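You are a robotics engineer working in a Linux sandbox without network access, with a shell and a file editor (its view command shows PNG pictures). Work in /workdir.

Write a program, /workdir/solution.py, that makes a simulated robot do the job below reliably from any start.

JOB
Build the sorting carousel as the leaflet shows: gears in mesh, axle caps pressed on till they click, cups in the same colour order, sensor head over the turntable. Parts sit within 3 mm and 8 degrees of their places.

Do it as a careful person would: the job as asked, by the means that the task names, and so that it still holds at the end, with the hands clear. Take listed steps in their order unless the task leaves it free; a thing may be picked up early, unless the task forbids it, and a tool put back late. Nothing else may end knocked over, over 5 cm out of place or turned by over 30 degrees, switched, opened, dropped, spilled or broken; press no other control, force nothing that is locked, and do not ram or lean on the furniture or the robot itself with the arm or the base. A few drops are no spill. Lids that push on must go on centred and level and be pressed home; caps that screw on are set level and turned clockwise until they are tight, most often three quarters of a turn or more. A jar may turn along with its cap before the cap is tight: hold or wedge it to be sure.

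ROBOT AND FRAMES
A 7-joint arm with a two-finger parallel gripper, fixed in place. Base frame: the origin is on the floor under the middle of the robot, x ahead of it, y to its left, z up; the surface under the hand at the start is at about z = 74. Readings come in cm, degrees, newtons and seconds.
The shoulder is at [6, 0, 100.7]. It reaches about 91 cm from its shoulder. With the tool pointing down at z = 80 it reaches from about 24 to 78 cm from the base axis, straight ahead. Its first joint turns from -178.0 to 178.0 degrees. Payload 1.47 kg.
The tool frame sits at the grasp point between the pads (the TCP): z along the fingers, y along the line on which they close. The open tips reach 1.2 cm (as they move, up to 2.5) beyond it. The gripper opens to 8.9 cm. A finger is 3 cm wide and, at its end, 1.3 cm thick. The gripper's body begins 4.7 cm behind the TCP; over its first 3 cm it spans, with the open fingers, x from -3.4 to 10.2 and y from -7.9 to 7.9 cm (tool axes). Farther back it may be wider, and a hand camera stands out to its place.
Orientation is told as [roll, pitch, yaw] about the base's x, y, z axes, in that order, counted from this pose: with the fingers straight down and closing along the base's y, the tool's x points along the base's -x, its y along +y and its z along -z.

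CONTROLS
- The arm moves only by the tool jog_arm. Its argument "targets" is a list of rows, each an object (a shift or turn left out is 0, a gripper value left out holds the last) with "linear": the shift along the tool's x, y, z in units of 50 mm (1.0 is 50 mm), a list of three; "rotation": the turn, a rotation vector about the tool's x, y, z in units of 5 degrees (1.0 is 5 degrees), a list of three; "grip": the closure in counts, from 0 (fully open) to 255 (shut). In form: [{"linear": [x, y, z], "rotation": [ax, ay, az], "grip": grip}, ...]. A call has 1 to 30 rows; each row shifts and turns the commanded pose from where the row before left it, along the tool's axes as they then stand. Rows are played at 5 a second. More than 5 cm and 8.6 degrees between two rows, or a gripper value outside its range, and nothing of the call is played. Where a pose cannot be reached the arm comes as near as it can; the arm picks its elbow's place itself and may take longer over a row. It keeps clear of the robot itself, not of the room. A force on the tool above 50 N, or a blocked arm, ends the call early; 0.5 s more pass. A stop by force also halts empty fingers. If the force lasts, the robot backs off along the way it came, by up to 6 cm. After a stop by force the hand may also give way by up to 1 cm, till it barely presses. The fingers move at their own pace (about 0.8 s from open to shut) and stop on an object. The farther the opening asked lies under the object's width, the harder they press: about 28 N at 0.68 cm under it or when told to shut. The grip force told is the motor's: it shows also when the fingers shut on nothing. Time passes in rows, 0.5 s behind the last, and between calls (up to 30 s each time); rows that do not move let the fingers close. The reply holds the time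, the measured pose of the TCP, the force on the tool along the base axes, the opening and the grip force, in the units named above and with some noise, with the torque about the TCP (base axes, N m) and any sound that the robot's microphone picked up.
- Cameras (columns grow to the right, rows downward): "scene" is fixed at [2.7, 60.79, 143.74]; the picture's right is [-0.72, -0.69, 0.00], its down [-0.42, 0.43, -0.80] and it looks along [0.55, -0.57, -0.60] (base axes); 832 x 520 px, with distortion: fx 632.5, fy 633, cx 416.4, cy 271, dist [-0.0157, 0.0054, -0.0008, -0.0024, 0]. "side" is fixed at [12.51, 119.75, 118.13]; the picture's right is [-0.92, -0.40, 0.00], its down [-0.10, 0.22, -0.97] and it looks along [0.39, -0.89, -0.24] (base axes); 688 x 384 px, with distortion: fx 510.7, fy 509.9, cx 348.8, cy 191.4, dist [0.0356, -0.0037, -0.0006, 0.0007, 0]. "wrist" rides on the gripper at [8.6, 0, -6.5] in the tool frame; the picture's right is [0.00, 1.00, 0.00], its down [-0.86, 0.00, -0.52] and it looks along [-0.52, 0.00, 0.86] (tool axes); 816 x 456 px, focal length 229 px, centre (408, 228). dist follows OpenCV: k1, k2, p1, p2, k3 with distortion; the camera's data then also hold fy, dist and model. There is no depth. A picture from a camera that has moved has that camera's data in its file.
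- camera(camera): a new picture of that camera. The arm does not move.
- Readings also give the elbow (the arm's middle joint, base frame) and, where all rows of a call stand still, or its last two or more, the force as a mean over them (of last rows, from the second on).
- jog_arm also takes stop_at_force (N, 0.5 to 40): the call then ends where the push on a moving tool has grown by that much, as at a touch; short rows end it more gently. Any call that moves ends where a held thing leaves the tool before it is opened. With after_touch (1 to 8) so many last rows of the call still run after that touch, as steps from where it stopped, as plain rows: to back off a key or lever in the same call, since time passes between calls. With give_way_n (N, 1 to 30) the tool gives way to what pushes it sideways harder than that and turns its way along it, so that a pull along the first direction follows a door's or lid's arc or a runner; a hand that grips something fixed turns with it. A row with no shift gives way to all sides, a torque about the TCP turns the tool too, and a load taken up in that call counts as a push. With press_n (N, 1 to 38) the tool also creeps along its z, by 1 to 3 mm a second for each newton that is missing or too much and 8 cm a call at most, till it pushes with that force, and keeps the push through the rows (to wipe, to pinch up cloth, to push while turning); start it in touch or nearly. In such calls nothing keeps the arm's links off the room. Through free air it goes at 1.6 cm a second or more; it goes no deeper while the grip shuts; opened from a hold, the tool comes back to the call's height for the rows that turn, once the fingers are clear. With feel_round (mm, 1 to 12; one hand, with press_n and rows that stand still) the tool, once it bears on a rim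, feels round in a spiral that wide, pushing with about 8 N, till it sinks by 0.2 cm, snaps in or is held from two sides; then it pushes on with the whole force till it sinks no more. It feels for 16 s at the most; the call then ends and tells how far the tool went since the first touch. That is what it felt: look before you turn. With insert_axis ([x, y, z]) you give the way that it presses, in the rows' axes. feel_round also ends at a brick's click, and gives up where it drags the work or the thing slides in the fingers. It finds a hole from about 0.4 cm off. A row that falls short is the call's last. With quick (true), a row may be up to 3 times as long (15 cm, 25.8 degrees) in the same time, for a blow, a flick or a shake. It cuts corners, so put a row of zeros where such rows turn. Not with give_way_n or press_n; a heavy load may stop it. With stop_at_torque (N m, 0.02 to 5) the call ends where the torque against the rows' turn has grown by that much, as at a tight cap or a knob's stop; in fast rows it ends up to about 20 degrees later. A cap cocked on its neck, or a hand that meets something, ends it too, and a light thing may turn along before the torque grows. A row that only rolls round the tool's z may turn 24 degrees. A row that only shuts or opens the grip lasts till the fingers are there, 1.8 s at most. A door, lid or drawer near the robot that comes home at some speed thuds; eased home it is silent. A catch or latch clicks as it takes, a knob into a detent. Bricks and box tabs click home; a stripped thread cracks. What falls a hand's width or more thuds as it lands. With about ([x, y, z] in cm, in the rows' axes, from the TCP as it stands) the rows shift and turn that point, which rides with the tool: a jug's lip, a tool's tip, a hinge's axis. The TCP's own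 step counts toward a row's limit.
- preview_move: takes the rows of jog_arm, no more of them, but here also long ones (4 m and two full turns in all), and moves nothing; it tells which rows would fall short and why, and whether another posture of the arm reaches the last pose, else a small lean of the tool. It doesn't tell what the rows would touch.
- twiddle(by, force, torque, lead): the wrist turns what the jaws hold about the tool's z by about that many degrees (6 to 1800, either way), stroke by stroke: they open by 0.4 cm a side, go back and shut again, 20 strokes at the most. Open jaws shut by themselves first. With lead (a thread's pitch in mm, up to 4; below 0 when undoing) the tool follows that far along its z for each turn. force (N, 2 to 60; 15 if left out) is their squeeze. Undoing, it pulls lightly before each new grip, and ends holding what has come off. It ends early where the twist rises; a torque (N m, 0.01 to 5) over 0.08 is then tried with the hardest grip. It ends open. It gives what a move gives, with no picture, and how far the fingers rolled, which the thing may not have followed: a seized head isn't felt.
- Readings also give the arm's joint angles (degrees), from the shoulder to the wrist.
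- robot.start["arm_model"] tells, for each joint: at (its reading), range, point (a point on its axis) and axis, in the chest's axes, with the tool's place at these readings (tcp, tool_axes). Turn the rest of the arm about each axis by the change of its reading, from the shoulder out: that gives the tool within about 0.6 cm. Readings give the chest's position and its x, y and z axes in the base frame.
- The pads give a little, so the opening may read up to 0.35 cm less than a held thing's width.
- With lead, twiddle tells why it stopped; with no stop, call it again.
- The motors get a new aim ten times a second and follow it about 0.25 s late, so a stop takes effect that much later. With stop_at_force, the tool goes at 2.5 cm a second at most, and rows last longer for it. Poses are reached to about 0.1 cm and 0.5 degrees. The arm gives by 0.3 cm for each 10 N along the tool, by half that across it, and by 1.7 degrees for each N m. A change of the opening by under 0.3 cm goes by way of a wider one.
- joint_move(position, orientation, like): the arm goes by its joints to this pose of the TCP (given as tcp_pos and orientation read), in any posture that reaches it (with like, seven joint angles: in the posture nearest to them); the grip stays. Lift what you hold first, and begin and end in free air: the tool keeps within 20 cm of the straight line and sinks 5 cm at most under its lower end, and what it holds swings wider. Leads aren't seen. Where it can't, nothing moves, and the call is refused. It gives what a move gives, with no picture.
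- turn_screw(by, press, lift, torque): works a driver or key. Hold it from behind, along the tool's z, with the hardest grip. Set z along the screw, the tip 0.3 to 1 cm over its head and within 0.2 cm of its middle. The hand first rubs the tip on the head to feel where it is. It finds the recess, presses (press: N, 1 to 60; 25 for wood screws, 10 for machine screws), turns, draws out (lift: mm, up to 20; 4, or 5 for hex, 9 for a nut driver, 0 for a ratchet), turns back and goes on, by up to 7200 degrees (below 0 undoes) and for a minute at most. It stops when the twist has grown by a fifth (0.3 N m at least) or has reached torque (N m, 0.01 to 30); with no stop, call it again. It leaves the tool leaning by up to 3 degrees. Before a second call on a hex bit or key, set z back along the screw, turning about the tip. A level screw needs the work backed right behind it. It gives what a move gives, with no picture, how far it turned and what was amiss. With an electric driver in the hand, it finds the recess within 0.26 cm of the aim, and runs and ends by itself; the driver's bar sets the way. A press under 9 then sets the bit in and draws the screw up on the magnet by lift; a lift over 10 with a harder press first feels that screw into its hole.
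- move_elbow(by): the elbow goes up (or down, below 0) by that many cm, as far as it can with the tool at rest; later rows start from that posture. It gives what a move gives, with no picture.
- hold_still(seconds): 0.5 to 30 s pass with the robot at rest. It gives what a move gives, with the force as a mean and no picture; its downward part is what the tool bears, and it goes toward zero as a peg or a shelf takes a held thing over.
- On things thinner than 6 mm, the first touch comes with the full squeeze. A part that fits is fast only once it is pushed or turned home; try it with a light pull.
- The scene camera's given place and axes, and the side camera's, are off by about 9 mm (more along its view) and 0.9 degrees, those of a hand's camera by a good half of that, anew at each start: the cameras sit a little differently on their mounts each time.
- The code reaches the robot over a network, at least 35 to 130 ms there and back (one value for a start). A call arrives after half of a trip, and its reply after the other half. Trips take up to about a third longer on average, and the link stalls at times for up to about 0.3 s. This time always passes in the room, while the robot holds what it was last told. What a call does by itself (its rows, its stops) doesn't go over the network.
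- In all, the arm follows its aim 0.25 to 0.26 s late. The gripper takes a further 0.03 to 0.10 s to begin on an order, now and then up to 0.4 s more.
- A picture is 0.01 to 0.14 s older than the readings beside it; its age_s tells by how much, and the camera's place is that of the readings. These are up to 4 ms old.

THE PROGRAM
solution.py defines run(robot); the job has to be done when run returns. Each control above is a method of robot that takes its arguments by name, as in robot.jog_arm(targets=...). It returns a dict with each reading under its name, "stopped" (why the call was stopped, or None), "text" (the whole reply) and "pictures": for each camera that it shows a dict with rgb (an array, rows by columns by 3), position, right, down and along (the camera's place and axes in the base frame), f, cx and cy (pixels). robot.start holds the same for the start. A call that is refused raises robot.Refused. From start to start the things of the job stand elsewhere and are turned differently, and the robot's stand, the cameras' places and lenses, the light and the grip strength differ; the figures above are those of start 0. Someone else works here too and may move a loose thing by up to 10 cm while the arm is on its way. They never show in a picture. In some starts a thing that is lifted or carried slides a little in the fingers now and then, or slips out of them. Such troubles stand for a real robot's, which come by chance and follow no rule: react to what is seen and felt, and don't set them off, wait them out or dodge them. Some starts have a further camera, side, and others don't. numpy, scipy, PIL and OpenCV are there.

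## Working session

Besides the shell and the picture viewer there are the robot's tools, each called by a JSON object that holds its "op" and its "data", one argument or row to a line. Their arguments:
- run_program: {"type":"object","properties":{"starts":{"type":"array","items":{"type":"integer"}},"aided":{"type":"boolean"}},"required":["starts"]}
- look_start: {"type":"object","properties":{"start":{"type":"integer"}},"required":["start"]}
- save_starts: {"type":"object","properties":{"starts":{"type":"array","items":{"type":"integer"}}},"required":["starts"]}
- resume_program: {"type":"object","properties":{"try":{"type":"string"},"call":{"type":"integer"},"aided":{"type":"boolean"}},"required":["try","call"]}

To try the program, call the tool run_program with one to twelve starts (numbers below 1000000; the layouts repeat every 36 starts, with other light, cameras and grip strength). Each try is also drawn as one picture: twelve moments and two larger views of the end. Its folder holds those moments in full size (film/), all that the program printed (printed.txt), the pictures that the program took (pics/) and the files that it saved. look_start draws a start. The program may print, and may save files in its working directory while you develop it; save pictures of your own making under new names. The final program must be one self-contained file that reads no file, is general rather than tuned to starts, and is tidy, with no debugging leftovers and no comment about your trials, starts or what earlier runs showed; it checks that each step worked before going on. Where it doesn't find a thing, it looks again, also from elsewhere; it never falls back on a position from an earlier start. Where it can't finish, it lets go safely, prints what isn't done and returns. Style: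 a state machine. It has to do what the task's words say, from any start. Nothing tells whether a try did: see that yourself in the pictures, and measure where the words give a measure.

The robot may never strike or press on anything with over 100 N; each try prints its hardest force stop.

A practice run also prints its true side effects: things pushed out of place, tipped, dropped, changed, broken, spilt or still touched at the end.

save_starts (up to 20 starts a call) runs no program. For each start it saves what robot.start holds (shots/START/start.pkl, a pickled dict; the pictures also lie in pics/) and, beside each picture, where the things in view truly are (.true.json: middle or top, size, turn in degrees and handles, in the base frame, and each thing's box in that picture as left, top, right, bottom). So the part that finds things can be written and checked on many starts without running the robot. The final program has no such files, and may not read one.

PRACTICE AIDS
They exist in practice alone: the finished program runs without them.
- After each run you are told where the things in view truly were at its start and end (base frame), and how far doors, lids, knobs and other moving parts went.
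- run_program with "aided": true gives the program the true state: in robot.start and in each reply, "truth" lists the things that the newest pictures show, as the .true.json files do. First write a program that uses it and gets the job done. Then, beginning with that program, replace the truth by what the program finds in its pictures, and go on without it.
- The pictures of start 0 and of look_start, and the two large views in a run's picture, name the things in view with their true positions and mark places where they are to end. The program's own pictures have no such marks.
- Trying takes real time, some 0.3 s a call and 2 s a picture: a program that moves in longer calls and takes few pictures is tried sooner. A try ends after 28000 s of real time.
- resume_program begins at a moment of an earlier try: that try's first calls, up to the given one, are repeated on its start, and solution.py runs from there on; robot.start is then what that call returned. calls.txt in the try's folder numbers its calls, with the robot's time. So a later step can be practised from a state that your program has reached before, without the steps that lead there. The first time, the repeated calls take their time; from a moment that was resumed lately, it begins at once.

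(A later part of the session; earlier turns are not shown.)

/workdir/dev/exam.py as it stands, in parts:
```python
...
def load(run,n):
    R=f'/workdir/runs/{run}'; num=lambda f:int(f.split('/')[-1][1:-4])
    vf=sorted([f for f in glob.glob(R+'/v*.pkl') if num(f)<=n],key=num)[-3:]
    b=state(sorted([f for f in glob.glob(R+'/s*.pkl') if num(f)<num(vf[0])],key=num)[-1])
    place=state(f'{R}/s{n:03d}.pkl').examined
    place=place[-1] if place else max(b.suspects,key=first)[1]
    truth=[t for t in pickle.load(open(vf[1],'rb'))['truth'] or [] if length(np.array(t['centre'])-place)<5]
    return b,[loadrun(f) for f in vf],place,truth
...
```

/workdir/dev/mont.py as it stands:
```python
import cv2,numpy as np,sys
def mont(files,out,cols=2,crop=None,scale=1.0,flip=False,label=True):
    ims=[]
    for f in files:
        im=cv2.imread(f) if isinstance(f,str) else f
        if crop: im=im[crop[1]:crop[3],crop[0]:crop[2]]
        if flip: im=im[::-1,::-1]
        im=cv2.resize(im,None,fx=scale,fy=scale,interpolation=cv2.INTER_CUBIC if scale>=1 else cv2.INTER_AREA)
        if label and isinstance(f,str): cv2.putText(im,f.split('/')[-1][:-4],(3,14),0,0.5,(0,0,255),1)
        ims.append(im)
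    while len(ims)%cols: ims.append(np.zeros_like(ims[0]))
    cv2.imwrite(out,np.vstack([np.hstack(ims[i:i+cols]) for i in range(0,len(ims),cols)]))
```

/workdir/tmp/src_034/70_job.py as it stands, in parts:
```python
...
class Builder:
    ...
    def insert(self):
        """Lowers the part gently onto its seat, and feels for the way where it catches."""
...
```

View /workdir/tmp/a.png

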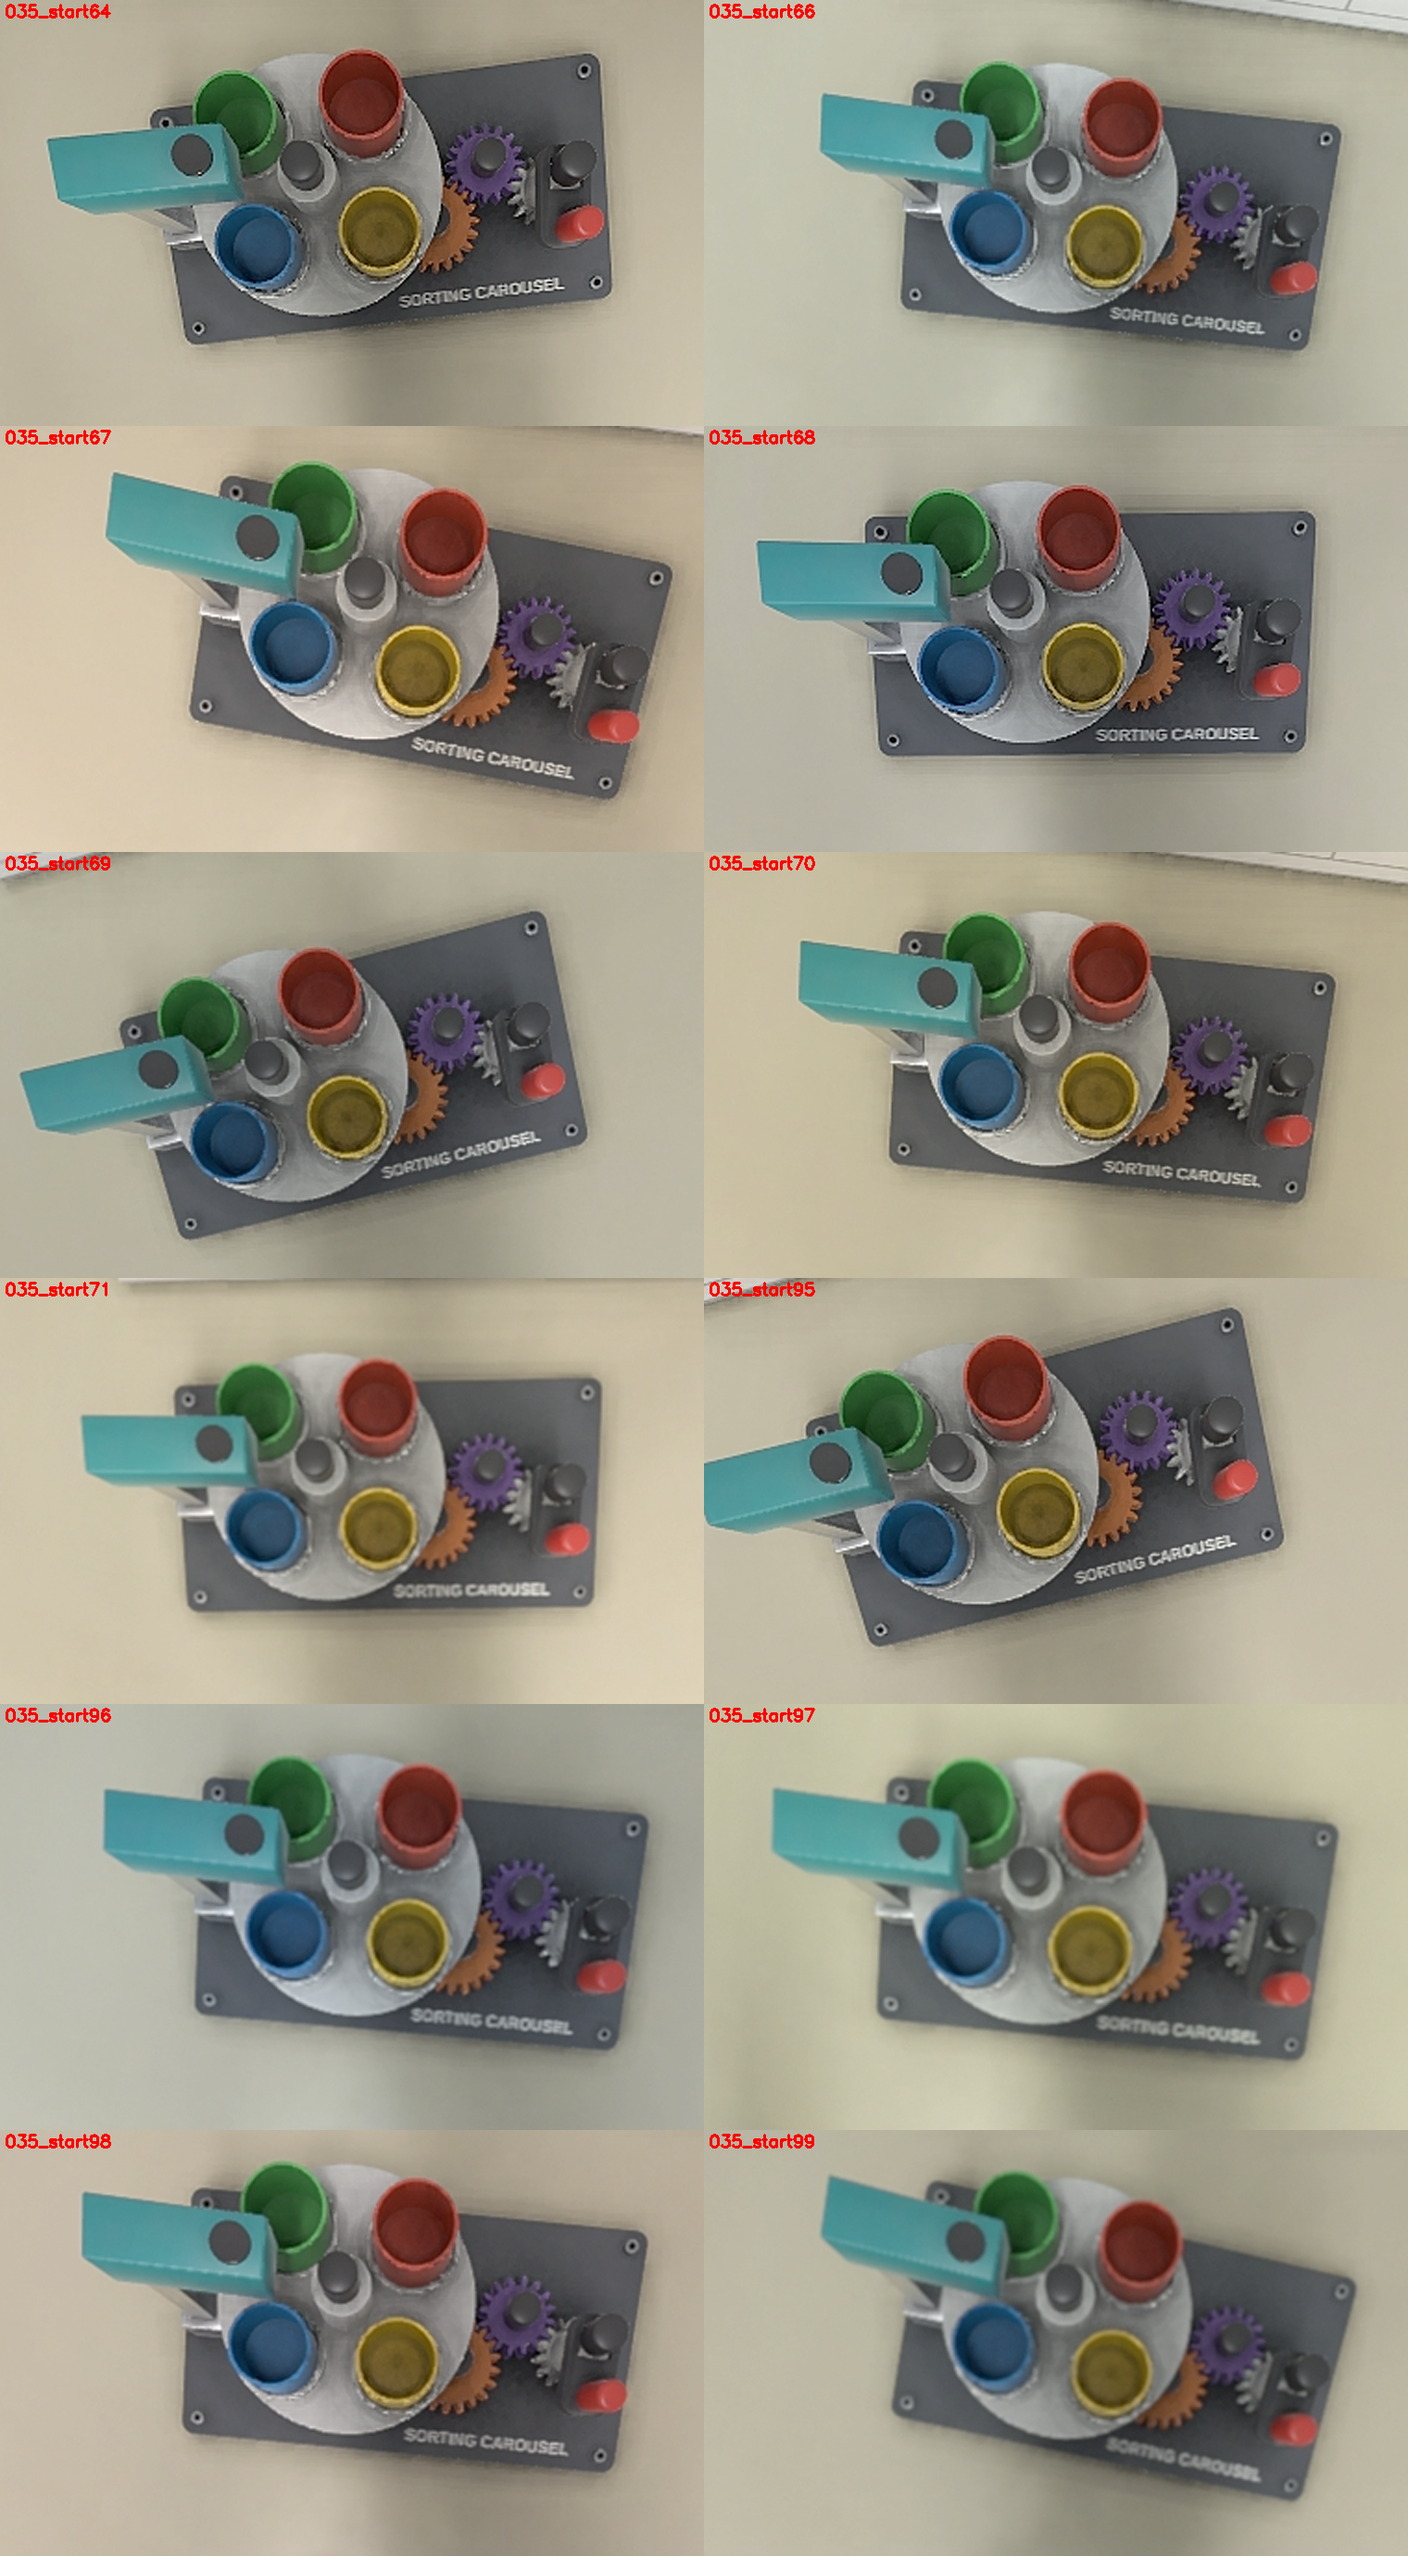

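```bash
cd /workdir; cat src/40_arm.py; head -5 runs/035_start64/calls.txt; tail -75 runs/035_start64/calls.txt | cut -c1-200
```

```text
# ---------------------------------------------------------------- the arm

SHOULDER = np.array([6.0, 0.0, 100.7])
UPPER_ARM, FOREARM, WRIST_OFFSET, WRIST_RADIUS, HAND_LENGTH = 29.8, 35.1, 7.6, 5.5, 24.7
FINGERS_DOWN = np.diag([-1.0, 1.0, -1.0])
WIDEST, SHUT = 8.85, 255
OPENINGS, CLOSURES = (0, 0.81, 1.88, 3.69, 5.4, 7.21, WIDEST), (SHUT, 230, 200, 150, 100, 50, 0)
GIVE = np.array([0.015, 0.015, 0.03])


class Trouble(Exception):
    """A step did not go as it should."""


def pointing(position, axis, twist):
    """A tool pose; at twist 0 the camera is on the side away from the robot."""
    outward = heading(position - SHOULDER)
    swing = np.cross(-UP, axis)
    lean = turn(unit(swing) * np.degrees(np.arctan2(length(swing), -axis[2])))
    return Pose(lean @ leaning(outward, 0) @ turn((0, 0, twist)), position)


def leaning(side, lean):
    """A tool attitude with the camera toward a side; as the fingers lean that way, the camera rises."""
    return np.c_[toward(side), toward(side - 90), -UP] @ turn((0, lean, 0))


def reaching(position, lean, twist):
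    """A tool pose that leans away from the robot."""
    return pointing(position, leaning(heading(position - SHOULDER), lean)[:, 2], twist)


def viewpoint(place, lean, twist=0, height=19):
    """A tool pose over a place, or as near to it as is easy to reach, that leans away from the robot."""
    outward = toward(heading(place - SHOULDER))
    distance = np.clip((place - SHOULDER) @ outward, 32, 68)
    return reaching(SHOULDER * (1, 1, 0) + distance * outward + (TABLE + height) * UP, lean, twist)


def twist_of(tool):
    return heading(pointing(tool.t, tool.R[:, 2], 0).R.T @ tool.R[:, 0])


def glide(start, end, step=4.0):
    """Tool poses, one for each row, that ease from start to end without winding up the wrist."""
    before, after = twist_of(start), twist_of(end)
    turning = (abs(after - before - heading(end.t - SHOULDER) + heading(start.t - SHOULDER))
               + 65 * length(end.R[:, 2] - start.R[:, 2]))
    need = max(length(end.t - start.t) / step, turning / 7)
    while True:
        k = np.arange(int(need + 2.6))
        shares = np.minimum(np.minimum(k + 1, len(k) - k) / 2.5, 1).cumsum()
        poses = [pointing(start.t + f * (end.t - start.t), unit(start.R[:, 2] + f * (end.R[:, 2] - start.R[:, 2])),
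                          before + f * (after - before)) for f in shares / shares[-1]]
        if all(length(turn_between(a.R, b.R)) < 8.3 for a, b in zip([start] + poses, poses)):
            return poses
        need += 2


def hoist(start, end):
    """The rows, if any are needed, from a pose to one straight above or below it."""
    return glide(start, end) if abs(end.t[2] - start.t[2]) > 0.05 else []


def back_off(tool, rise):
    """The tool drawn back along its own axis till it is that much higher."""
    return tool.moved(tool.R[:, 2] * rise / tool.R[2, 2])


def above(tool, rise):
    """The tool raised by so much in the plane between its fingers."""
    way = UP - tool.R[2, 1] * tool.R[:, 1]
    return tool.moved(way * rise / way[2])


def penalty(value, easy, limit):
    """0 up to easy, 1 at the limit, and prohibitive beyond it."""
    share = max(0.0, (value - easy) / (limit - easy))
    return share ** 2 if share <= 1 else 10 * share


def strain(tool):
    """A cost for nearness to the ends of the arm's reach and of its wrist joints."""
    axis = tool.R[:, 2]
    wrist = flange = tool.t - HAND_LENGTH * axis
    for _ in range(3):
        span, ahead = length(wrist - SHOULDER), unit(wrist - SHOULDER)
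        along = (UPPER_ARM ** 2 - FOREARM ** 2 + span ** 2) / (2 * span)
        elbow = SHOULDER + along * ahead + np.sqrt(max(UPPER_ARM ** 2 - along ** 2, 0)) * unit(UP - ahead[2] * ahead)
        forearm = unit(wrist - elbow)
        outward = unit(forearm - (forearm @ axis) * axis)
        wrist = flange - WRIST_OFFSET * outward
    span, bend = length(wrist - SHOULDER), np.degrees(np.arccos(forearm @ axis))
    roll = max(abs(heading(outward @ tool.R)), abs(twist_of(tool)))
    return penalty(span, 61.5, 64.2) + penalty(-span, -24, -16) + 2 * penalty(-bend, -25, 0) + penalty(roll, 110, 155)


def hand_boxes(opening):
    """Low and high corners of boxes round finger, link, palm, camera and wrist (the half with y > 0)."""
    tip, y = tip_reach(opening), opening / 2
    boxes = np.array([(-1.5, y, tip - 5, 1.5, y + 1.3, tip), (-1.9, y, tip - 7, 1.9, y + 3.6, tip - 3.3),
                      (-3.5, -5.5, -15, 3.5, 5.5, -4.7), (0, -4.6, -12, 10.3, 4.6, -4.7), (-5, -5, -30, 5, 5, -15)])
    return boxes[:, :3], boxes[:, 3:]


def hand_bodies(opening):
    return [box((a[0], b[0]), (-b[1], b[1]), (a[2], b[2])) for a, b in zip(*hand_boxes(opening))]


def hand_corners(opening):
    return np.vstack(hand_bodies(opening))


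def clearance(tool, opening, points):
    """The distance from the hand to the nearest of the points; below 0 if one is inside it."""
    if not len(points):
        return np.inf
    own = tool.R.T @ (points - tool.t).T
    own[1] = abs(own[1])
    low, high = hand_boxes(opening)
    outside = np.maximum(low[..., None] - own, own - high[..., None])
    return (np.sqrt((np.maximum(outside, 0) ** 2).sum(1)) + np.minimum(outside.max(1), 0)).min()


def room_along(way, points):
    return min(clearance(tool, WIDEST / 2, points) for tool in way)


def room_for(tool, opening, points):
    """The clearance of the hand and of the wrist's joint, on whichever side that stands; exact up to 1 cm."""
    own = tool.inverse()(points)
    radius = length(own[:, :2])
    joint = np.hypot(radius - WRIST_OFFSET, own[:, 2] + HAND_LENGTH).min() - WRIST_RADIUS
    return min(joint, clearance(tool, opening, points[(radius < 12.5) & (own[:, 2] < 3.5)]))


class Arm:
    """The robot's controls in terms of poses.

    aim is the commanded pose, pose the measured one; caps_on counts the caps heard to snap on and not to pop loose.
    """

    def __init__(self, robot):
        self.robot, self.mount, self.asked_opening, self.caps_on = robot, GIVEN_MOUNT, WIDEST, 0
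        self.read(robot.start)
        self.aim = self.pose

    def read(self, reply):
        attitude = Rotation.from_euler('xyz', reply['orientation'], degrees=True).as_matrix()
        self.pose = Pose(attitude @ FINGERS_DOWN, reply['tcp_pos'])
        self.opening, self.force = reply['opening'], np.array(reply['contact_force'])
        self.stopped, self.joints = reply['stopped'], reply['joint angles']
        self.heard = ' '.join(line for line in reply['text'].splitlines() if line.startswith('heard'))
        self.caps_on += self.heard.count('snap') - self.heard.count('pop')

    def view_of(self, reply):
        return View(reply['pictures']['wrist'], self.pose, self.opening, self.mount)

    def look(self):
        return self.view_of(self.robot.camera(camera='wrist'))

    def play(self, poses, **options):
        """Plays one row for each pose. Tells whether all of them were played."""
        for done in range(0, len(poses), 30):
            rows, way = [], length(poses[-1].t - self.aim.t)
            for pose in poses[done:done + 30]:
                rows.append({'linear': ((pose.t - self.aim.t) @ self.aim.R / 5).round(5).tolist(),
                             'rotation': (turn_between(self.aim.R, pose.R) @ self.aim.R / 5).round(5).tolist(),
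                             'grip': self.grip})
                self.aim = pose
            self.read(self.robot.jog_arm(targets=rows, **options))
            unloaded = self.pose.moved(-self.pose.R @ (GIVE * (self.force @ self.pose.R)))
            miss, slant = unloaded.t - self.aim.t, turn_between(self.aim.R, self.pose.R)
            if self.stopped or length(miss) > 0.9 or length(slant) > 2.5 or 'press_n' in options:
                self.aim = unloaded
                return False
            if length(self.force) < 3 and way > 0.01:
                self.aim = self.aim.turned(0.3 * slant, self.aim.t).moved(0.55 * miss)
        return True

    def follow(self, poses, **options):
        """Goes through free air and comes to rest."""
        if not self.play(poses + poses[-1:], **options):
            if self.stopped or length(self.aim.t - poses[-1].t) > 4 or not self.play(glide(self.aim, poses[-1], 1.5)):
                raise Trouble(f'the arm did not get there ({self.stopped})')

    def move(self, goal, step=4.0):
        self.follow(glide(self.aim, goal, step))

    def settle(self, goal, within=0.08):
        """Corrects a small miss."""
        for _ in range(4):
            if length(self.pose.t - goal.t) > within and length(self.force) < 3:
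                self.play(glide(self.aim, goal, 0.2))

    def creep(self, goal, force, step=0.3):
        """Goes slowly, and only till something pushes back. Tells whether it got there."""
        return self.play(glide(self.aim, goal, step), stop_at_force=force)

    def feel_in(self):
        """Pushes straight down with a steady force, and feels round for a hole."""
        self.play([self.aim] * 3, press_n=12, feel_round=4, insert_axis=(-self.aim.R[2]).round(4).tolist())

    def ease(self):
        """Takes the load off the tool."""
        self.play(glide(self.aim, self.pose, 0.3))

    @property
    def grip(self):
        return int(np.interp(self.asked_opening, OPENINGS, CLOSURES))

    def ask_opening(self, opening):
        """The fingers go to this opening during the next move."""
        self.asked_opening = min(opening, WIDEST)

    def set_opening(self, opening):
        self.ask_opening(opening)
        self.play([self.aim])

    @property
    def contorted(self):
        return abs(self.joints[2]) > 110 or abs(self.joints[4]) > 135

    def unwind(self, position):
        """Brings the arm to its plain posture, elbow up and camera outward, with the tool at a position."""
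        outward = heading(position - SHOULDER)
        self.read(self.robot.joint_move(position=position.tolist(), orientation=[0, 0, wrap(outward + 180)],
                                        like=[outward, 0, 0, 100, 0, 80, 0]))
        self.aim = self.pose

    def tidy_elbow(self):
        if abs(self.joints[2]) > 45:
            self.read(self.robot.move_elbow(by=8))
1 4.3 s joint_move
2 6.9 s jog_arm
3 7.0 s camera
4 12.9 s jog_arm
5 13.0 s camera
382 899.6 s jog_arm
383 899.7 s camera
384 905.2 s jog_arm
385 905.3 s camera
386 908.1 s jog_arm
387 910.7 s jog_arm
388 911.7 s jog_arm
389 913.4 s jog_arm
390 917.6 s jog_arm
391 917.7 s camera
392 920.9 s jog_arm
393 921.9 s jog_arm
394 922.9 s jog_arm
395 924.1 s jog_arm
396 925.2 s jog_arm
397 927.2 s jog_arm
398 929.0 s jog_arm
399 930.6 s jog_arm
400 932.3 s jog_arm
401 932.4 s camera
402 941.0 s jog_arm
403 946.5 s jog_arm
404 947.8 s jog_arm
405 949.2 s jog_arm
406 956.3 s jog_arm
407 959.1 s jog_arm
408 959.2 s camera
409 962.7 s jog_arm
410 962.8 s camera
411 972.3 s jog_arm
412 972.4 s camera
413 977.4 s jog_arm
414 977.5 s camera
415 982.0 s jog_arm
416 982.1 s camera
417 1001.1 s jog_arm
418 1001.2 s camera
419 1004.2 s jog_arm
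420 1006.9 s jog_arm
421 1008.1 s jog_arm
422 1015.4 s jog_arm
423 1017.3 s jog_arm
424 1019.3 s jog_arm
425 1020.3 s jog_arm
426 1021.3 s jog_arm
427 1022.3 s jog_arm
428 1025.5 s jog_arm
429 1027.0 s jog_arm
430 1028.4 s jog_arm
431 1030.4 s jog_arm
432 1032.0 s jog_arm
433 1032.1 s camera
434 1039.3 s jog_arm
435 1041.3 s jog_arm
436 1041.4 s camera
437 1044.3 s jog_arm
438 1047.0 s jog_arm
439 1048.2 s jog_arm
440 1049.2 s jog_arm
441 1050.2 s jog_arm
442 1051.2 s jog_arm
443 1052.4 s jog_arm
444 1056.5 s jog_arm
445 1056.6 s camera
446 1059.2 s jog_arm
447 1060.2 s jog_arm
448 1061.2 s jog_arm
449 1062.2 s jog_arm
450 1064.8 s jog_arm
451 1065.9 s jog_arm
452 1067.3 s jog_arm
453 1068.7 s jog_arm
454 1068.8 s camera
455 1074.0 s jog_arm
456 1074.1 s camera
```

```bash
cd /workdir; cat src/60_plan.py; cat dev/harness.py
```

```text
# ---------------------------------------------------------------- the leaflet's steps

GEAR_LEVEL = 2.4
SQUARE_LEVEL = 5.28
CAP_DEPTH = 0.9
TURNTABLE_FLOOR = 0.45
HEAD_DEPTH = 1.85


class Step:
    """A part to be put in its place.

    seats(world): the poses that are right for it; entry: how far above them it meets its guide;
    slack: how far above them it may be let go, to slide down its axle by itself;
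    mates: the parts on whose turn the seats depend; play: how far it can shift on its seat;
    droop: the angles by which it may hang down there under its own weight.
    """

    def __init__(self, name, kind, seats, entry, slack=0.0, mates=(), play=0.03, droop=(0,)):
        self.name, self.kind, self.seats, self.entry = name, KINDS[kind], seats, entry
        self.slack, self.mates, self.play, self.droop = slack, mates, play, droop


def on_plate(at, z, yaws):
    return lambda world: [world.plate @ standing(at[0], at[1], z, yaw) for yaw in yaws]


def in_mesh(name, driver):
    """The seats at which a gear's teeth stand in the gaps of its driver.

    The pinion's square is to stand square to the plate when the large gear's does.
    """
    def seats(world):
        line = heading(np.subtract(AXLES[name], AXLES[driver]))
        pitch = KINDS[name].pitch
        phase = (line + world.plate.yaw - world.built[driver].pose.yaw) / KINDS[driver].pitch
        yaws = line + 180 + (phase - 0.5 + np.arange(TEETH[name])) * pitch
        if name == 'pinion':
            yaws = yaws[abs(wrap(yaws - world.off_square('large gear') * TEETH['large gear'] / TEETH[name], 90)) < 7]
        return on_plate(AXLES[name], GEAR_LEVEL, yaws)(world)
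    return seats


def on_square(gear, only_toward=None):
    """The seats on a gear's square; only the one that points nearest to a plate direction, if given."""
    def seats(world):
        yaws = world.built[gear].pose.yaw - world.plate.yaw + np.arange(0, 360, 90)
        if only_toward is not None:
            yaws = [min(yaws, key=lambda yaw: abs(wrap(yaw - only_toward)))]
        return on_plate(AXLES[gear], SQUARE_LEVEL, yaws)(world)
    return seats


def on_turntable(number):
    def seats(world):
        turntable = world.built['turntable'].pose
        turntable = standing(*turntable.t, world.plate.yaw - world.off_square('turntable'))
        return [turntable @ standing(*SEATS[number], TURNTABLE_FLOOR, yaw) for yaw in ANY_YAW]
    return seats


def on_axle(name, kind, axle, z, seats, **more):
    return Step(name, kind, seats, AXLES[axle][2] - z, **more)


def bush_step(axle):
    seats = on_plate(AXLES[axle], PLATE_TOP, ANY_YAW)
    return on_axle(f'bush for the {axle}', 'bush', axle, PLATE_TOP, seats, slack=2.0)


def gear_step(name, *mates):
    seats = in_mesh(name, mates[0]) if mates else on_plate(AXLES[name], GEAR_LEVEL, range(0, 360, 90))
    return on_axle(name, name, name, GEAR_LEVEL, seats, slack=0.75, mates=mates)


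def cap_step(axle):
    z = AXLES[axle][2] - CAP_DEPTH
    return on_axle(f'cap for the {axle}', 'cap', axle, z, on_plate(AXLES[axle], z, ANY_YAW))


ANY_YAW = range(0, 360, 15)
STEPS = [
    *[bush_step(axle) for axle in AXLES],
    gear_step('large gear'), gear_step('medium gear', 'large gear'),
    gear_step('small gear', 'medium gear'), gear_step('pinion', 'small gear', 'large gear'),
    cap_step('medium gear'), cap_step('small gear'),
    on_axle('turntable', 'turntable', 'large gear', SQUARE_LEVEL, on_square('large gear'), mates=['large gear']),
    on_axle('crank', 'crank', 'pinion', SQUARE_LEVEL, on_square('pinion', only_toward=-90),
            mates=['pinion'], play=0.1, droop=(0, 5, 10, 15)),
    cap_step('large gear'), cap_step('pinion'),
    *[Step(f'{colour} cup', f'{colour} cup', on_turntable(k), 0.6, mates=['turntable'], play=0.12)
      for k, colour in enumerate(CUP_COLOURS)],
    Step('mast', 'mast', on_plate(SOCKET, PLATE_TOP, range(0, 360, 90)), SOCKET_TOP - PLATE_TOP),
    Step('sensor head', 'sensor head', on_plate(SOCKET, PLATE_TOP + MAST_LENGTH - HEAD_DEPTH, [0]), HEAD_DEPTH,
         play=0.15, droop=(0, 4)),
]


# ---------------------------------------------------------------- choosing a grasp

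PICK_ROOM, RELEASE_ROOM = 1.4, 0.7


class Grasp:
    """The tool's pose in a part's own frame, and the part's width between the fingers."""

    def __init__(self, tool, width, cost):
        self.tool, self.width, self.cost = tool, width, cost


def grasps(kind):
    """The ways to hold a part that lies ready. The mast is taken at a slant, so that the hand can stand it up.

    The pads' lower corners are behind the part's middle, by less the more the hand leans.
    """
    for side, width, at in kind.grips:
        if kind.name == 'mast':
            ways = [(lean, width / 2 - 0.2, higher, abs(lean + 45) / 50 + higher / 3)
                    for lean in (-30, -35, -45, -55) for higher in (0, 1.5, 2.3)]
        else:
            ways = [(0, 1.5 + off, 0, off ** 2) for off in (0, -0.65, 0.65, -0.95, 0.95)]
            ways += [(lean, 0.25 / np.tan(np.radians(lean)), 0, lean / 25 + (lean / 25) ** 2)
                     for lean in (10, 17, 24, 30, 36, 43)]
        for lean, behind, higher, cost in ways:
            R, corner = leaning(side, lean), np.array([*at, kind.hold + higher]) - behind * toward(side)
            yield Grasp(Pose(R, corner - R @ (-1.5, 0, tip_reach(width))), width, cost + width / 20)


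def waist_grasps(kind):
    """The ways to take a part that lies anyhow, from any direction and with any spot of the pads.

    It is taken across its waist, or, if it is round, also by its two ends.
    """
    pinches = [(Pose(turn((0, 0, side)), (*at, kind.waist)), width) for side, width, at in kind.girths]
    if not kind.period:
        pinches.append((Pose(turn((90, 0, 0)), kind.shape.middle), 2 * kind.shape.middle[2]))
    for (pinch, width), lean in itertools.product(pinches, range(0, 360, 12)):
        for off, depth in itertools.product((0, -0.5, 0.5, -0.9, 0.9), (0.3, 0.6, 1.1)):
            tool = pinch @ Pose(leaning(0, lean)) @ Pose(t=(-off, 0, depth - tip_reach(width)))
            yield Grasp(tool, width, off ** 2 + 0.3 / depth + width / 20)


def setting(kind, grasp):
    """The best (cost, lean, height of the tool) for setting a part on the table, the right way up or nearer to it."""
    hand, options = hand_corners(grasp.width), []
    for lean in (-26, -18, -10, 0, 10, 17, 24, 30, 36, 45, 52, 58):
        tool = Pose(leaning(0, lean))
        part = tool @ grasp.tool.inverse()
        foot = part(kind.shape.corners)[:, 2].min()
        lowest = min(foot, tool(hand)[:, 2].min() - 0.1)
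        options.append((kind.askew(part.R) / 15 + 2 * (foot - lowest), lean, -lowest))
    return min(options)


class Planner:
    """Weighs tool poses by reach and by the room around the hand. From HOPELESS on, a pose won't do."""

    HOPELESS = 10

    def __init__(self, world, but=None):
        self.world, self.known = world, {}
        self.obstacles, self.surroundings = world.obstacles(but), world.surroundings()

    def cost(self, tool, opening):
        key = (*tool.t.round(2), *tool.R.round(2).ravel(), opening)
            cost = max(strain(tool), strain(tool.raised(5)))
            if cost < 40:
                cost += 3 * penalty(-room_for(tool, opening, self.obstacles), -0.8, -0.15)
                cost += 0.5 * penalty(-clearance(tool, opening, self.surroundings), -4, -0.5)
            self.known[key] = cost

    def placing(self, step, seats, grasp):
        """The best (cost, seat, height above it to let go at) for a part in this grasp."""
        drops = [drop for drop in (0, 0.4, 0.75, 1.3, 2.0) if drop <= step.slack]
        best = (np.inf, None, 0)
        for drop in drops:
            for seat in seats if 1.5 * drop < best[0] else ():
                cost = 1.5 * drop + self.cost(seat.raised(drop) @ grasp.tool, grasp.width + RELEASE_ROOM)
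                if cost < best[0]:
                    best = (cost, seat, drop)
        return best

    def parking(self, step, grasp):
        """The tool's pose for setting a part down on a free spot of the table, from which it can go to its seat."""
        kind = step.kind
        _, lean, height = setting(kind, grasp)
        spots, room = self.world.free_spots()
        room -= length(kind.shape.corners - kind.shape.middle).max()

        def at_spot(k, twist):
            R = leaning(heading(spots[k] - SHOULDER) + twist, lean)
            tool = Pose(R, spots[k] - R @ grasp.tool.inverse()(kind.shape.middle) * (1, 1, 0) + height * UP)
            cost = self.cost(tool, grasp.width + RELEASE_ROOM) + 2 * penalty(-room[k], -7, -1) + abs(twist) / 100
            return cost + self.world.off_plate(spots[k]) / 50, tool

        options = sorted((min((at_spot(k, twist) for k in np.argsort(-room)[:60]), key=first)
                          for twist in (0, -30, 30, -60, 60)), key=first)
        for cost, tool in options:
            parked = Part(kind, kind.settled(tool @ grasp.tool.inverse()))
            if cost < self.HOPELESS and self.fetching(step, parked, tool)[0] < self.HOPELESS:
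                return tool
        return options[0][1]

    def fetching(self, step, part, now, failed=()):
        """The best way to take a part that lies ready and to seat it."""
        seats = step.seats(self.world)
        return self.picking(part, grasps(part.kind), lambda grasp: self.placing(step, seats, grasp)[0], now, failed)

    def picking(self, part, ways, onward, now, failed):
        """The best (cost, pose of the part, grasp) of the ways to take a part, unlike the tool poses that failed.

        onward(grasp) is the cost of what is to be done with the part.
        """
        options = []
        for pose, grasp in itertools.product(same_poses(part), ways):
            tool = pose @ grasp.tool
            slant = abs(tool.R[2, 1])
            if slant < 0.4 and tool.R[2, 2] < -0.48 and tool(hand_corners(grasp.width))[:, 2].min() > TABLE + 0.08:
                cost = grasp.cost + 5 * slant + abs(twist_of(tool) - twist_of(now)) / 400
                cost += 2 * sum(length(tool.t - old.t) < 2 and abs(tool.R[:, 1] @ old.R[:, 1]) > 0.85 for old in failed)
                options.append((cost, pose, grasp))
        best = (np.inf, part.pose, None)
        for cost, pose, grasp in sorted(options, key=first):
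            tool, opening = pose @ grasp.tool, min(grasp.width + PICK_ROOM, WIDEST)
            if cost < best[0]:
                cost += self.cost(tool, opening)
            if cost < best[0]:
                cost += 0.3 * self.cost(back_off(tool, 5), opening) + onward(grasp)
            if cost < best[0] and abs(tool.R[2, 1]) > 0.05:
                cost += max(self.cost(above(tool, rise), opening) for rise in (2, 5))
            if cost < best[0]:
                best = (cost, pose, grasp)
        return best


def same_poses(part):
    """The part's pose and, for one that is the same at both ends, its pose end for end."""
    if part.kind.name != 'mast':
        return [part.pose]
    return [part.pose, part.pose.turned((0, 0, 180), part.middle)]


# ================= development harness =================
import glob as _glob, json as _json, os as _os, pickle as _pickle, time as _time, traceback as _tb
np.set_printoptions(suppress=True, linewidth=200, precision=2)
_cfg = _json.load(open('/workdir/tmp/cfg.json'))
_logf = open('log.txt', 'w') if '/runs/' in _os.getcwd() else None


def _log(*a):
    print(*a, file=_logf, flush=True)


class _Spy:
    def __init__(self, robot, n=0):
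        self.r, self.start, self.Refused, self.n, self.last = robot, robot.start, robot.Refused, n, robot.start
        self.b = None

    def __getattr__(self, name):
        def call(**k):
            t = _time.time()
            r = getattr(self.r, name)(**k)
            self.n += 1
            if name == 'camera':
                pic = r['pictures'][k['camera']]
                a = self.b.arm
                v = a.view_of(r)
                _pickle.dump(dict(pic=pic, tool=(v.tool.R, v.tool.t), opening=a.opening, mount=(a.mount.R, a.mount.t), truth=r.get('truth')), open(f'v{self.n:03d}.pkl', 'wb'))
                _log(f'    #{self.n} camera off', (np.array(pic['position']) - a.pose.t) @ a.pose.R - GIVEN_MOUNT.t, f'{_time.time() - t:.1f}s')
            else:
                self.last = r
                extra = [l for l in r['text'].split('\n') if l.split(':')[0] not in ('time_s', 'tcp_pos', 'orientation', 'contact_force', 'wrist_torque', 'opening', 'finger_force', 'joint angles', 'elbow', 'chest position', 'chest axes', "joints allow a turn about the tool's z of")]
                opts = {a: b for a, b in k.items() if a not in ('targets', 'insert_axis', 'like', 'position')}
                _log(f'    #{self.n} {name[:4]}', len(k.get('targets', ())), opts or '', 't', r['time_s'], r['tcp_pos'], 'err', np.array(r['tcp_pos']) - self.b.arm.aim.t, 'F', r['contact_force'], 'o', r['opening'], 'j37', r['joint angles'][2], r['joint angles'][6], f'{_time.time() - t:.1f}s', ' | '.join(extra))
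            return r
        return call


def _dump(b, state, spy):
    robot, b.arm.robot = b.arm.robot, None
    step, b.step = b.step, b.step and b.step.name

    class P(_pickle.Pickler):
        def persistent_id(self, o):
            if isinstance(o, Kind):
                return ('kind', o.name)
            if isinstance(o, (Pose, Part, Grasp, World, Arm, Fit)):
                return ('obj', type(o).__name__, id(o), o.__dict__)
    with open(f's{spy.n:03d}.pkl', 'wb') as f:
        P(f).dump((b.__dict__, state, spy.n))
    b.arm.robot, b.step = robot, step


def _load(path, robot):
    objs = {}

    class U(_pickle.Unpickler):
        def persistent_load(self, p):
            if p[0] == 'kind':
                return KINDS[p[1]]
            if p[2] not in objs:
                objs[p[2]] = globals()[p[1]].__new__(globals()[p[1]])
                objs[p[2]].__dict__.update(p[3])
            return objs[p[2]]
    d, state, n = U(open(path, 'rb')).load()
    b = Builder.__new__(Builder)
    b.__dict__.update(d)
    b.step = next((s for s in STEPS if s.name == b.step), None)
    b.arm.robot = robot
    b.__dict__.setdefault('vain_presses', 0); b.arm.__dict__.setdefault('caps_on', len(b.world.caps) if b.world else 0)
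    b.arm.__dict__.pop('grip', None); b.arm.__dict__.setdefault('asked_opening', WIDEST); b.__dict__.setdefault('aside', b.__dict__.get('fallen'))
    return b, state, n


def _rel(a, c, b):
    m = b.step.kind.shape.middle
    return np.r_[(c.pose(m) - a.pose(m)) @ b.arm.pose.R, turn_between(a.pose.R, c.pose.R) @ b.arm.pose.R[:, 1]]


_rec = {}


def _watch(owner, name):
    inner = owner[name] if isinstance(owner, dict) else getattr(owner, name)

    def outer(*a, **k):
        r = inner(*a, **k)
        _rec.setdefault(name, []).append((r, a))
        return r
    owner.__setitem__(name, outer) if isinstance(owner, dict) else setattr(owner, name, outer)


for _n in ('calibrate', 'fit_turn', 'fit_held', 'fit_seated', 'fit_fallen'):
    _watch(globals(), _n)
for _n in ('picking', 'placing'):
    _watch(Planner, _n)
_watch(Trouble, '__init__')


def _report(b, name):
    try:
        w = b.world
        last = lambda n: _rec[n][-1][0]
        if name == 'calibrate':
            return f'match {last("calibrate")[0].match:.2f} {last("calibrate")[0].numbers} plate {w.plate.t} {w.plate.yaw:.2f}'
        if name == 'survey':
            return '; '.join(f'{p.kind.name} {p.middle[:2].round(1)} {p.sureness:.2f}' for p in w.loose)
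        if name in ('approach', 'rescue'):
            t = b.part.pose @ b.grasp.tool
            cost = next((r[0] for r, a in _rec['picking'] if r[2] is b.grasp), -1)
        if name == 'approach':
            return f'{b.part.middle} yaw {b.part.pose.yaw:.1f} sure {b.part.sureness:.2f} cost {cost:.2f} lean {np.degrees(np.arccos(-t.R[2, 2] * .99999)):.0f}{"ASIDE" * b.aside} twist {twist_of(t):.0f}'
        if name == 'carry':
            text = f'cost {last("placing")[0]:.2f} drop {b.drop} twist {twist_of(b.seat @ b.grasp.tool):.0f}'
            if 'fit_held' in _rec:
                h = last('fit_held')
                text += f' still {h[0].match:.2f} n={h[0].count} {h[0].numbers} slid {h[1].match:.2f} {_rel(*h, b)}'
            return text
        if name == 'examine':
            p = last('fit_fallen')
            return f'sure {p.sureness:.2f} at {w.plate.inverse()(p.middle)} askew {p.kind.askew(p.pose.R):.0f} low {p.corners[:, 2].min() - TABLE:.2f}'
        if name == 'rescue':
            c, lean, h = setting(b.part.kind, b.grasp)
            return f'cost {cost:.2f} lean {np.degrees(np.arctan2(t.R[2, 0], -t.R[2, 2])):.0f} slant {t.R[2, 1]:.2f} twist {twist_of(t):.0f} put {c:.1f} lean {lean} askew {b.part.kind.askew(leaning(0, lean) @ b.grasp.tool.R.T):.0f}'
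        if name == 'scan':
            return ' '.join(f'{s:.2f}{p.round(1)}' for s, p in sorted(b.suspects, key=first, reverse=True)[:4])
        if name in ('insert', 'snap'):
            return f'gap {b.gap():.2f}'
        if name == 'check':
            return f'match {[round(f.match, 2) for f, a in _rec["fit_seated"]]} n={_rec["fit_seated"][-3][0].count} {_rec["fit_seated"][-3][0].numbers}'
        if name == 'finish':
            return '; '.join(f'{a[1].name} {f.match:.2f}/{f.count}' for f, a in _rec['fit_seated'])
        if name == 'inspect' and b.step.mates:
            return 'match ' + ','.join(f'{f.match:.2f}' for f, a in _rec['fit_turn'])
    except Exception as e:
        return 'no report ' + type(e).__name__[:3]
    return ''


if _cfg.get('patch'):
    exec(open('/workdir/tmp/' + _cfg['patch']).read())


def run(robot):
    spy = _Spy(robot)
    only = _cfg.get('only', {}).get(_os.getcwd().split('start')[-1])
    if only:
        STEPS[:] = [s for s in STEPS if any(s.name.startswith(o) for o in only)]
    _log('began', _time.ctime())
    if robot.start.get('time_s') != 0:
        b, name, spy.n = _load(_cfg['resume'], spy)
        name = _cfg.get('state') or name
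    else:
        b, name = Builder(spy), 'find_plate'
    spy.b = b
    t0 = _time.time()
    try:
        while name:
            if name == 'choose' and b.step.name == _cfg.get('stop'):
                break
            t = _time.process_time()
            nxt = b.advance(getattr(b, name)) if hasattr(b, 'advance') else getattr(b, name)()
            _log(f'{name} [{b.step and b.step.name}] ->{spy.n} cpu {_time.process_time() - t:.1f}', _report(b, name))
            name = nxt and nxt.__name__
            for _, a in _rec.get('__init__', ()):
                _log('TROUBLE', a[1])
            _rec.clear()
            _dump(b, name, spy)
    except Exception:
        _log(_tb.format_exc())
        print(_tb.format_exc()[-600:])
    try:
        r = robot.camera(camera='scene')
        if r.get('truth'):
            _pickle.dump(r['truth'], open('end_truth.pkl', 'wb'))
    except Exception:
        pass
    print('real', round(_time.time() - t0), 'calls', spy.n)
```

```bash
cd /workdir; ls runs/035_start64/pics | grep png | tail -42 | tr '\n' ' '; echo; ls runs/035_start69/pics | grep png | tail -45 | tr '\n' ' '; echo; tail -90 runs/035_start69/calls.txt | tr '\n' ';'; cat runs/035_start64/pics/$(ls runs/035_start64/pics | grep json | tail -1)
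```

```text
307_wrist.png 309_wrist.png 311_wrist.png 314_wrist.png 316_wrist.png 319_wrist.png 321_wrist.png 326_wrist.png 334_wrist.png 337_wrist.png 343_wrist.png 354_wrist.png 356_wrist.png 363_wrist.png 374_wrist.png 376_wrist.png 378_wrist.png 385_wrist.png 392_wrist.png 394_wrist.png 396_wrist.png 401_wrist.png 409_wrist.png 412_wrist.png 414_wrist.png 420_wrist.png 428_wrist.png 430_wrist.png 432_wrist.png 439_wrist.png 449_wrist.png 456_wrist.png 459_wrist.png 461_wrist.png 463_wrist.png 465_wrist.png 467_wrist.png 483_wrist.png 486_wrist.png 495_wrist.png 504_wrist.png 507_wrist.png 
351_wrist.png 353_wrist.png 355_wrist.png 361_wrist.png 367_wrist.png 369_wrist.png 371_wrist.png 378_wrist.png 386_wrist.png 388_wrist.png 390_wrist.png 397_wrist.png 405_wrist.png 411_wrist.png 413_wrist.png 415_wrist.png 418_wrist.png 420_wrist.png 422_wrist.png 434_wrist.png 436_wrist.png 438_wrist.png 440_wrist.png 442_wrist.png 444_wrist.png 447_wrist.png 449_wrist.png 451_wrist.png 453_wrist.png 455_wrist.png 459_wrist.png 463_wrist.png 465_wrist.png 467_wrist.png 469_wrist.png 483_wrist.png 485_wrist.png 487_wrist.png 489_wrist.png 492_wrist.png 505_wrist.png 508_wrist.png 513_wrist.png 522_wrist.png 524_wrist.png 
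383 825.2 s jog_arm;384 827.4 s jog_arm;385 828.8 s jog_arm;386 832.6 s jog_arm;387 832.6 s camera;388 844.1 s jog_arm;389 844.2 s camera;390 847.3 s jog_arm;391 847.4 s camera;392 854.2 s jog_arm;393 854.3 s camera;394 861.3 s jog_arm;395 861.3 s camera;396 869.4 s jog_arm;397 869.4 s camera;398 879.2 s jog_arm;399 879.3 s camera;400 889.4 s jog_arm;401 889.4 s camera;402 897.4 s jog_arm;403 897.4 s camera;404 901.9 s jog_arm;405 902.0 s camera;406 906.5 s jog_arm;407 906.6 s camera;408 921.5 s move_elbow;409 927.2 s jog_arm;410 927.3 s camera;411 929.8 s jog_arm;412 931.2 s jog_arm;413 934.7 s jog_arm;414 934.7 s camera;415 941.8 s jog_arm;416 941.9 s camera;417 946.4 s jog_arm;418 946.4 s camera;419 950.9 s jog_arm;420 951.0 s camera;421 970.0 s jog_arm;422 971.3 s jog_arm;423 973.9 s jog_arm;424 975.0 s jog_arm;425 976.2 s jog_arm;426 982.9 s jog_arm;427 984.5 s jog_arm;428 986.6 s jog_arm;429 987.6 s jog_arm;430 989.7 s jog_arm;431 991.1 s jog_arm;432 994.6 s jog_arm;433 994.6 s camera;434 1006.2 s jog_arm;435 1006.2 s camera;436 1010.7 s jog_arm;437 1010.8 s camera;438 1015.2 s jog_arm;439 1015.3 s camera;440 1035.2 s jog_arm;441 1035.3 s camera;442 1038.2 s jog_arm;443 1040.8 s jog_arm;444 1041.8 s jog_arm;445 1042.9 s jog_arm;446 1050.0 s jog_arm;447 1051.0 s jog_arm;448 1052.9 s jog_arm;449 1054.1 s jog_arm;450 1056.9 s jog_arm;451 1058.2 s jog_arm;452 1060.2 s jog_arm;453 1061.6 s jog_arm;454 1061.6 s camera;455 1068.8 s jog_arm;456 1071.2 s jog_arm;457 1071.2 s camera;458 1074.3 s jog_arm;459 1076.8 s jog_arm;460 1077.8 s jog_arm;461 1082.2 s jog_arm;462 1082.3 s camera;463 1084.9 s jog_arm;464 1086.1 s jog_arm;465 1087.3 s jog_arm;466 1090.0 s jog_arm;467 1091.4 s jog_arm;468 1092.8 s jog_arm;469 1094.1 s jog_arm;470 1094.2 s camera;471 1098.9 s jog_arm;472 1099.0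 s camera;{"position": [59.06, -5.79, 103.55], "right": [-0.1133, -0.9936, -0.003], "down": [-0.9875, 0.1123, 0.1105], "along": [-0.1095, 0.0156, -0.9939], "f": 228.8, "cx": 408.0, "cy": 228.0, "age_s": 0.102}
```

```bash
cd /workdir; cat > dev/full.py <<'E'
"""A montage of whole wrist pictures of a run (file numbers)."""
import sys,glob,cv2,numpy as np,json
sys.path.insert(0,'dev')
from mont import mont
ims=[]
for spec in sys.argv[1:]:
    run,a,b=spec.split(':'); a,b=int(a),int(b)
    for f in sorted(glob.glob(f'runs/{run}/pics/*wrist.png')):
        n=int(f.split('/')[-1].split('_')[0])
        if a<=n<=b:
            im=cv2.imread(f)[:,108:708].copy(); im=np.clip(255*(im/255.)**0.75,0,255).astype(np.uint8)
            im=cv2.resize(im,None,fx=.75,fy=.75,interpolation=cv2.INTER_AREA)
            cv2.putText(im,f'{run[-2:]} {n}',(5,18),0,0.6,(0,0,255),2); ims.append(im)
            print(n,json.load(open(f[:-3]+'json'))['position'])
mont(ims,'tmp/a.png',cols=4)
E
python dev/full.py 035_start64:456:483 035_start69:422:463
```

```text
456 [61.17, -18.62, 94.21]
459 [50.76, -34.59, 94.4]
461 [54.91, -24.11, 94.02]
463 [55.3, -38.54, 94.26]
465 [41.77, -34.21, 94.27]
467 [48.0, -26.08, 92.64]
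483 [65.97, 19.83, 88.97]
422 [48.55, -42.55, 85.44]
434 [48.55, 14.6, 94.4]
436 [45.31, -33.5, 94.1]
438 [48.51, -5.49, 97.62]
440 [46.55, 24.9, 97.71]
442 [65.98, 24.62, 97.94]
444 [66.76, -5.09, 97.98]
447 [68.03, -35.25, 98.26]
449 [51.74, -38.95, 97.43]
451 [37.23, 17.05, 94.23]
453 [51.66, 16.62, 94.17]
455 [46.75, 3.35, 94.22]
459 [44.85, 11.93, 92.23]
463 [44.94, 13.8, 94.24]
```

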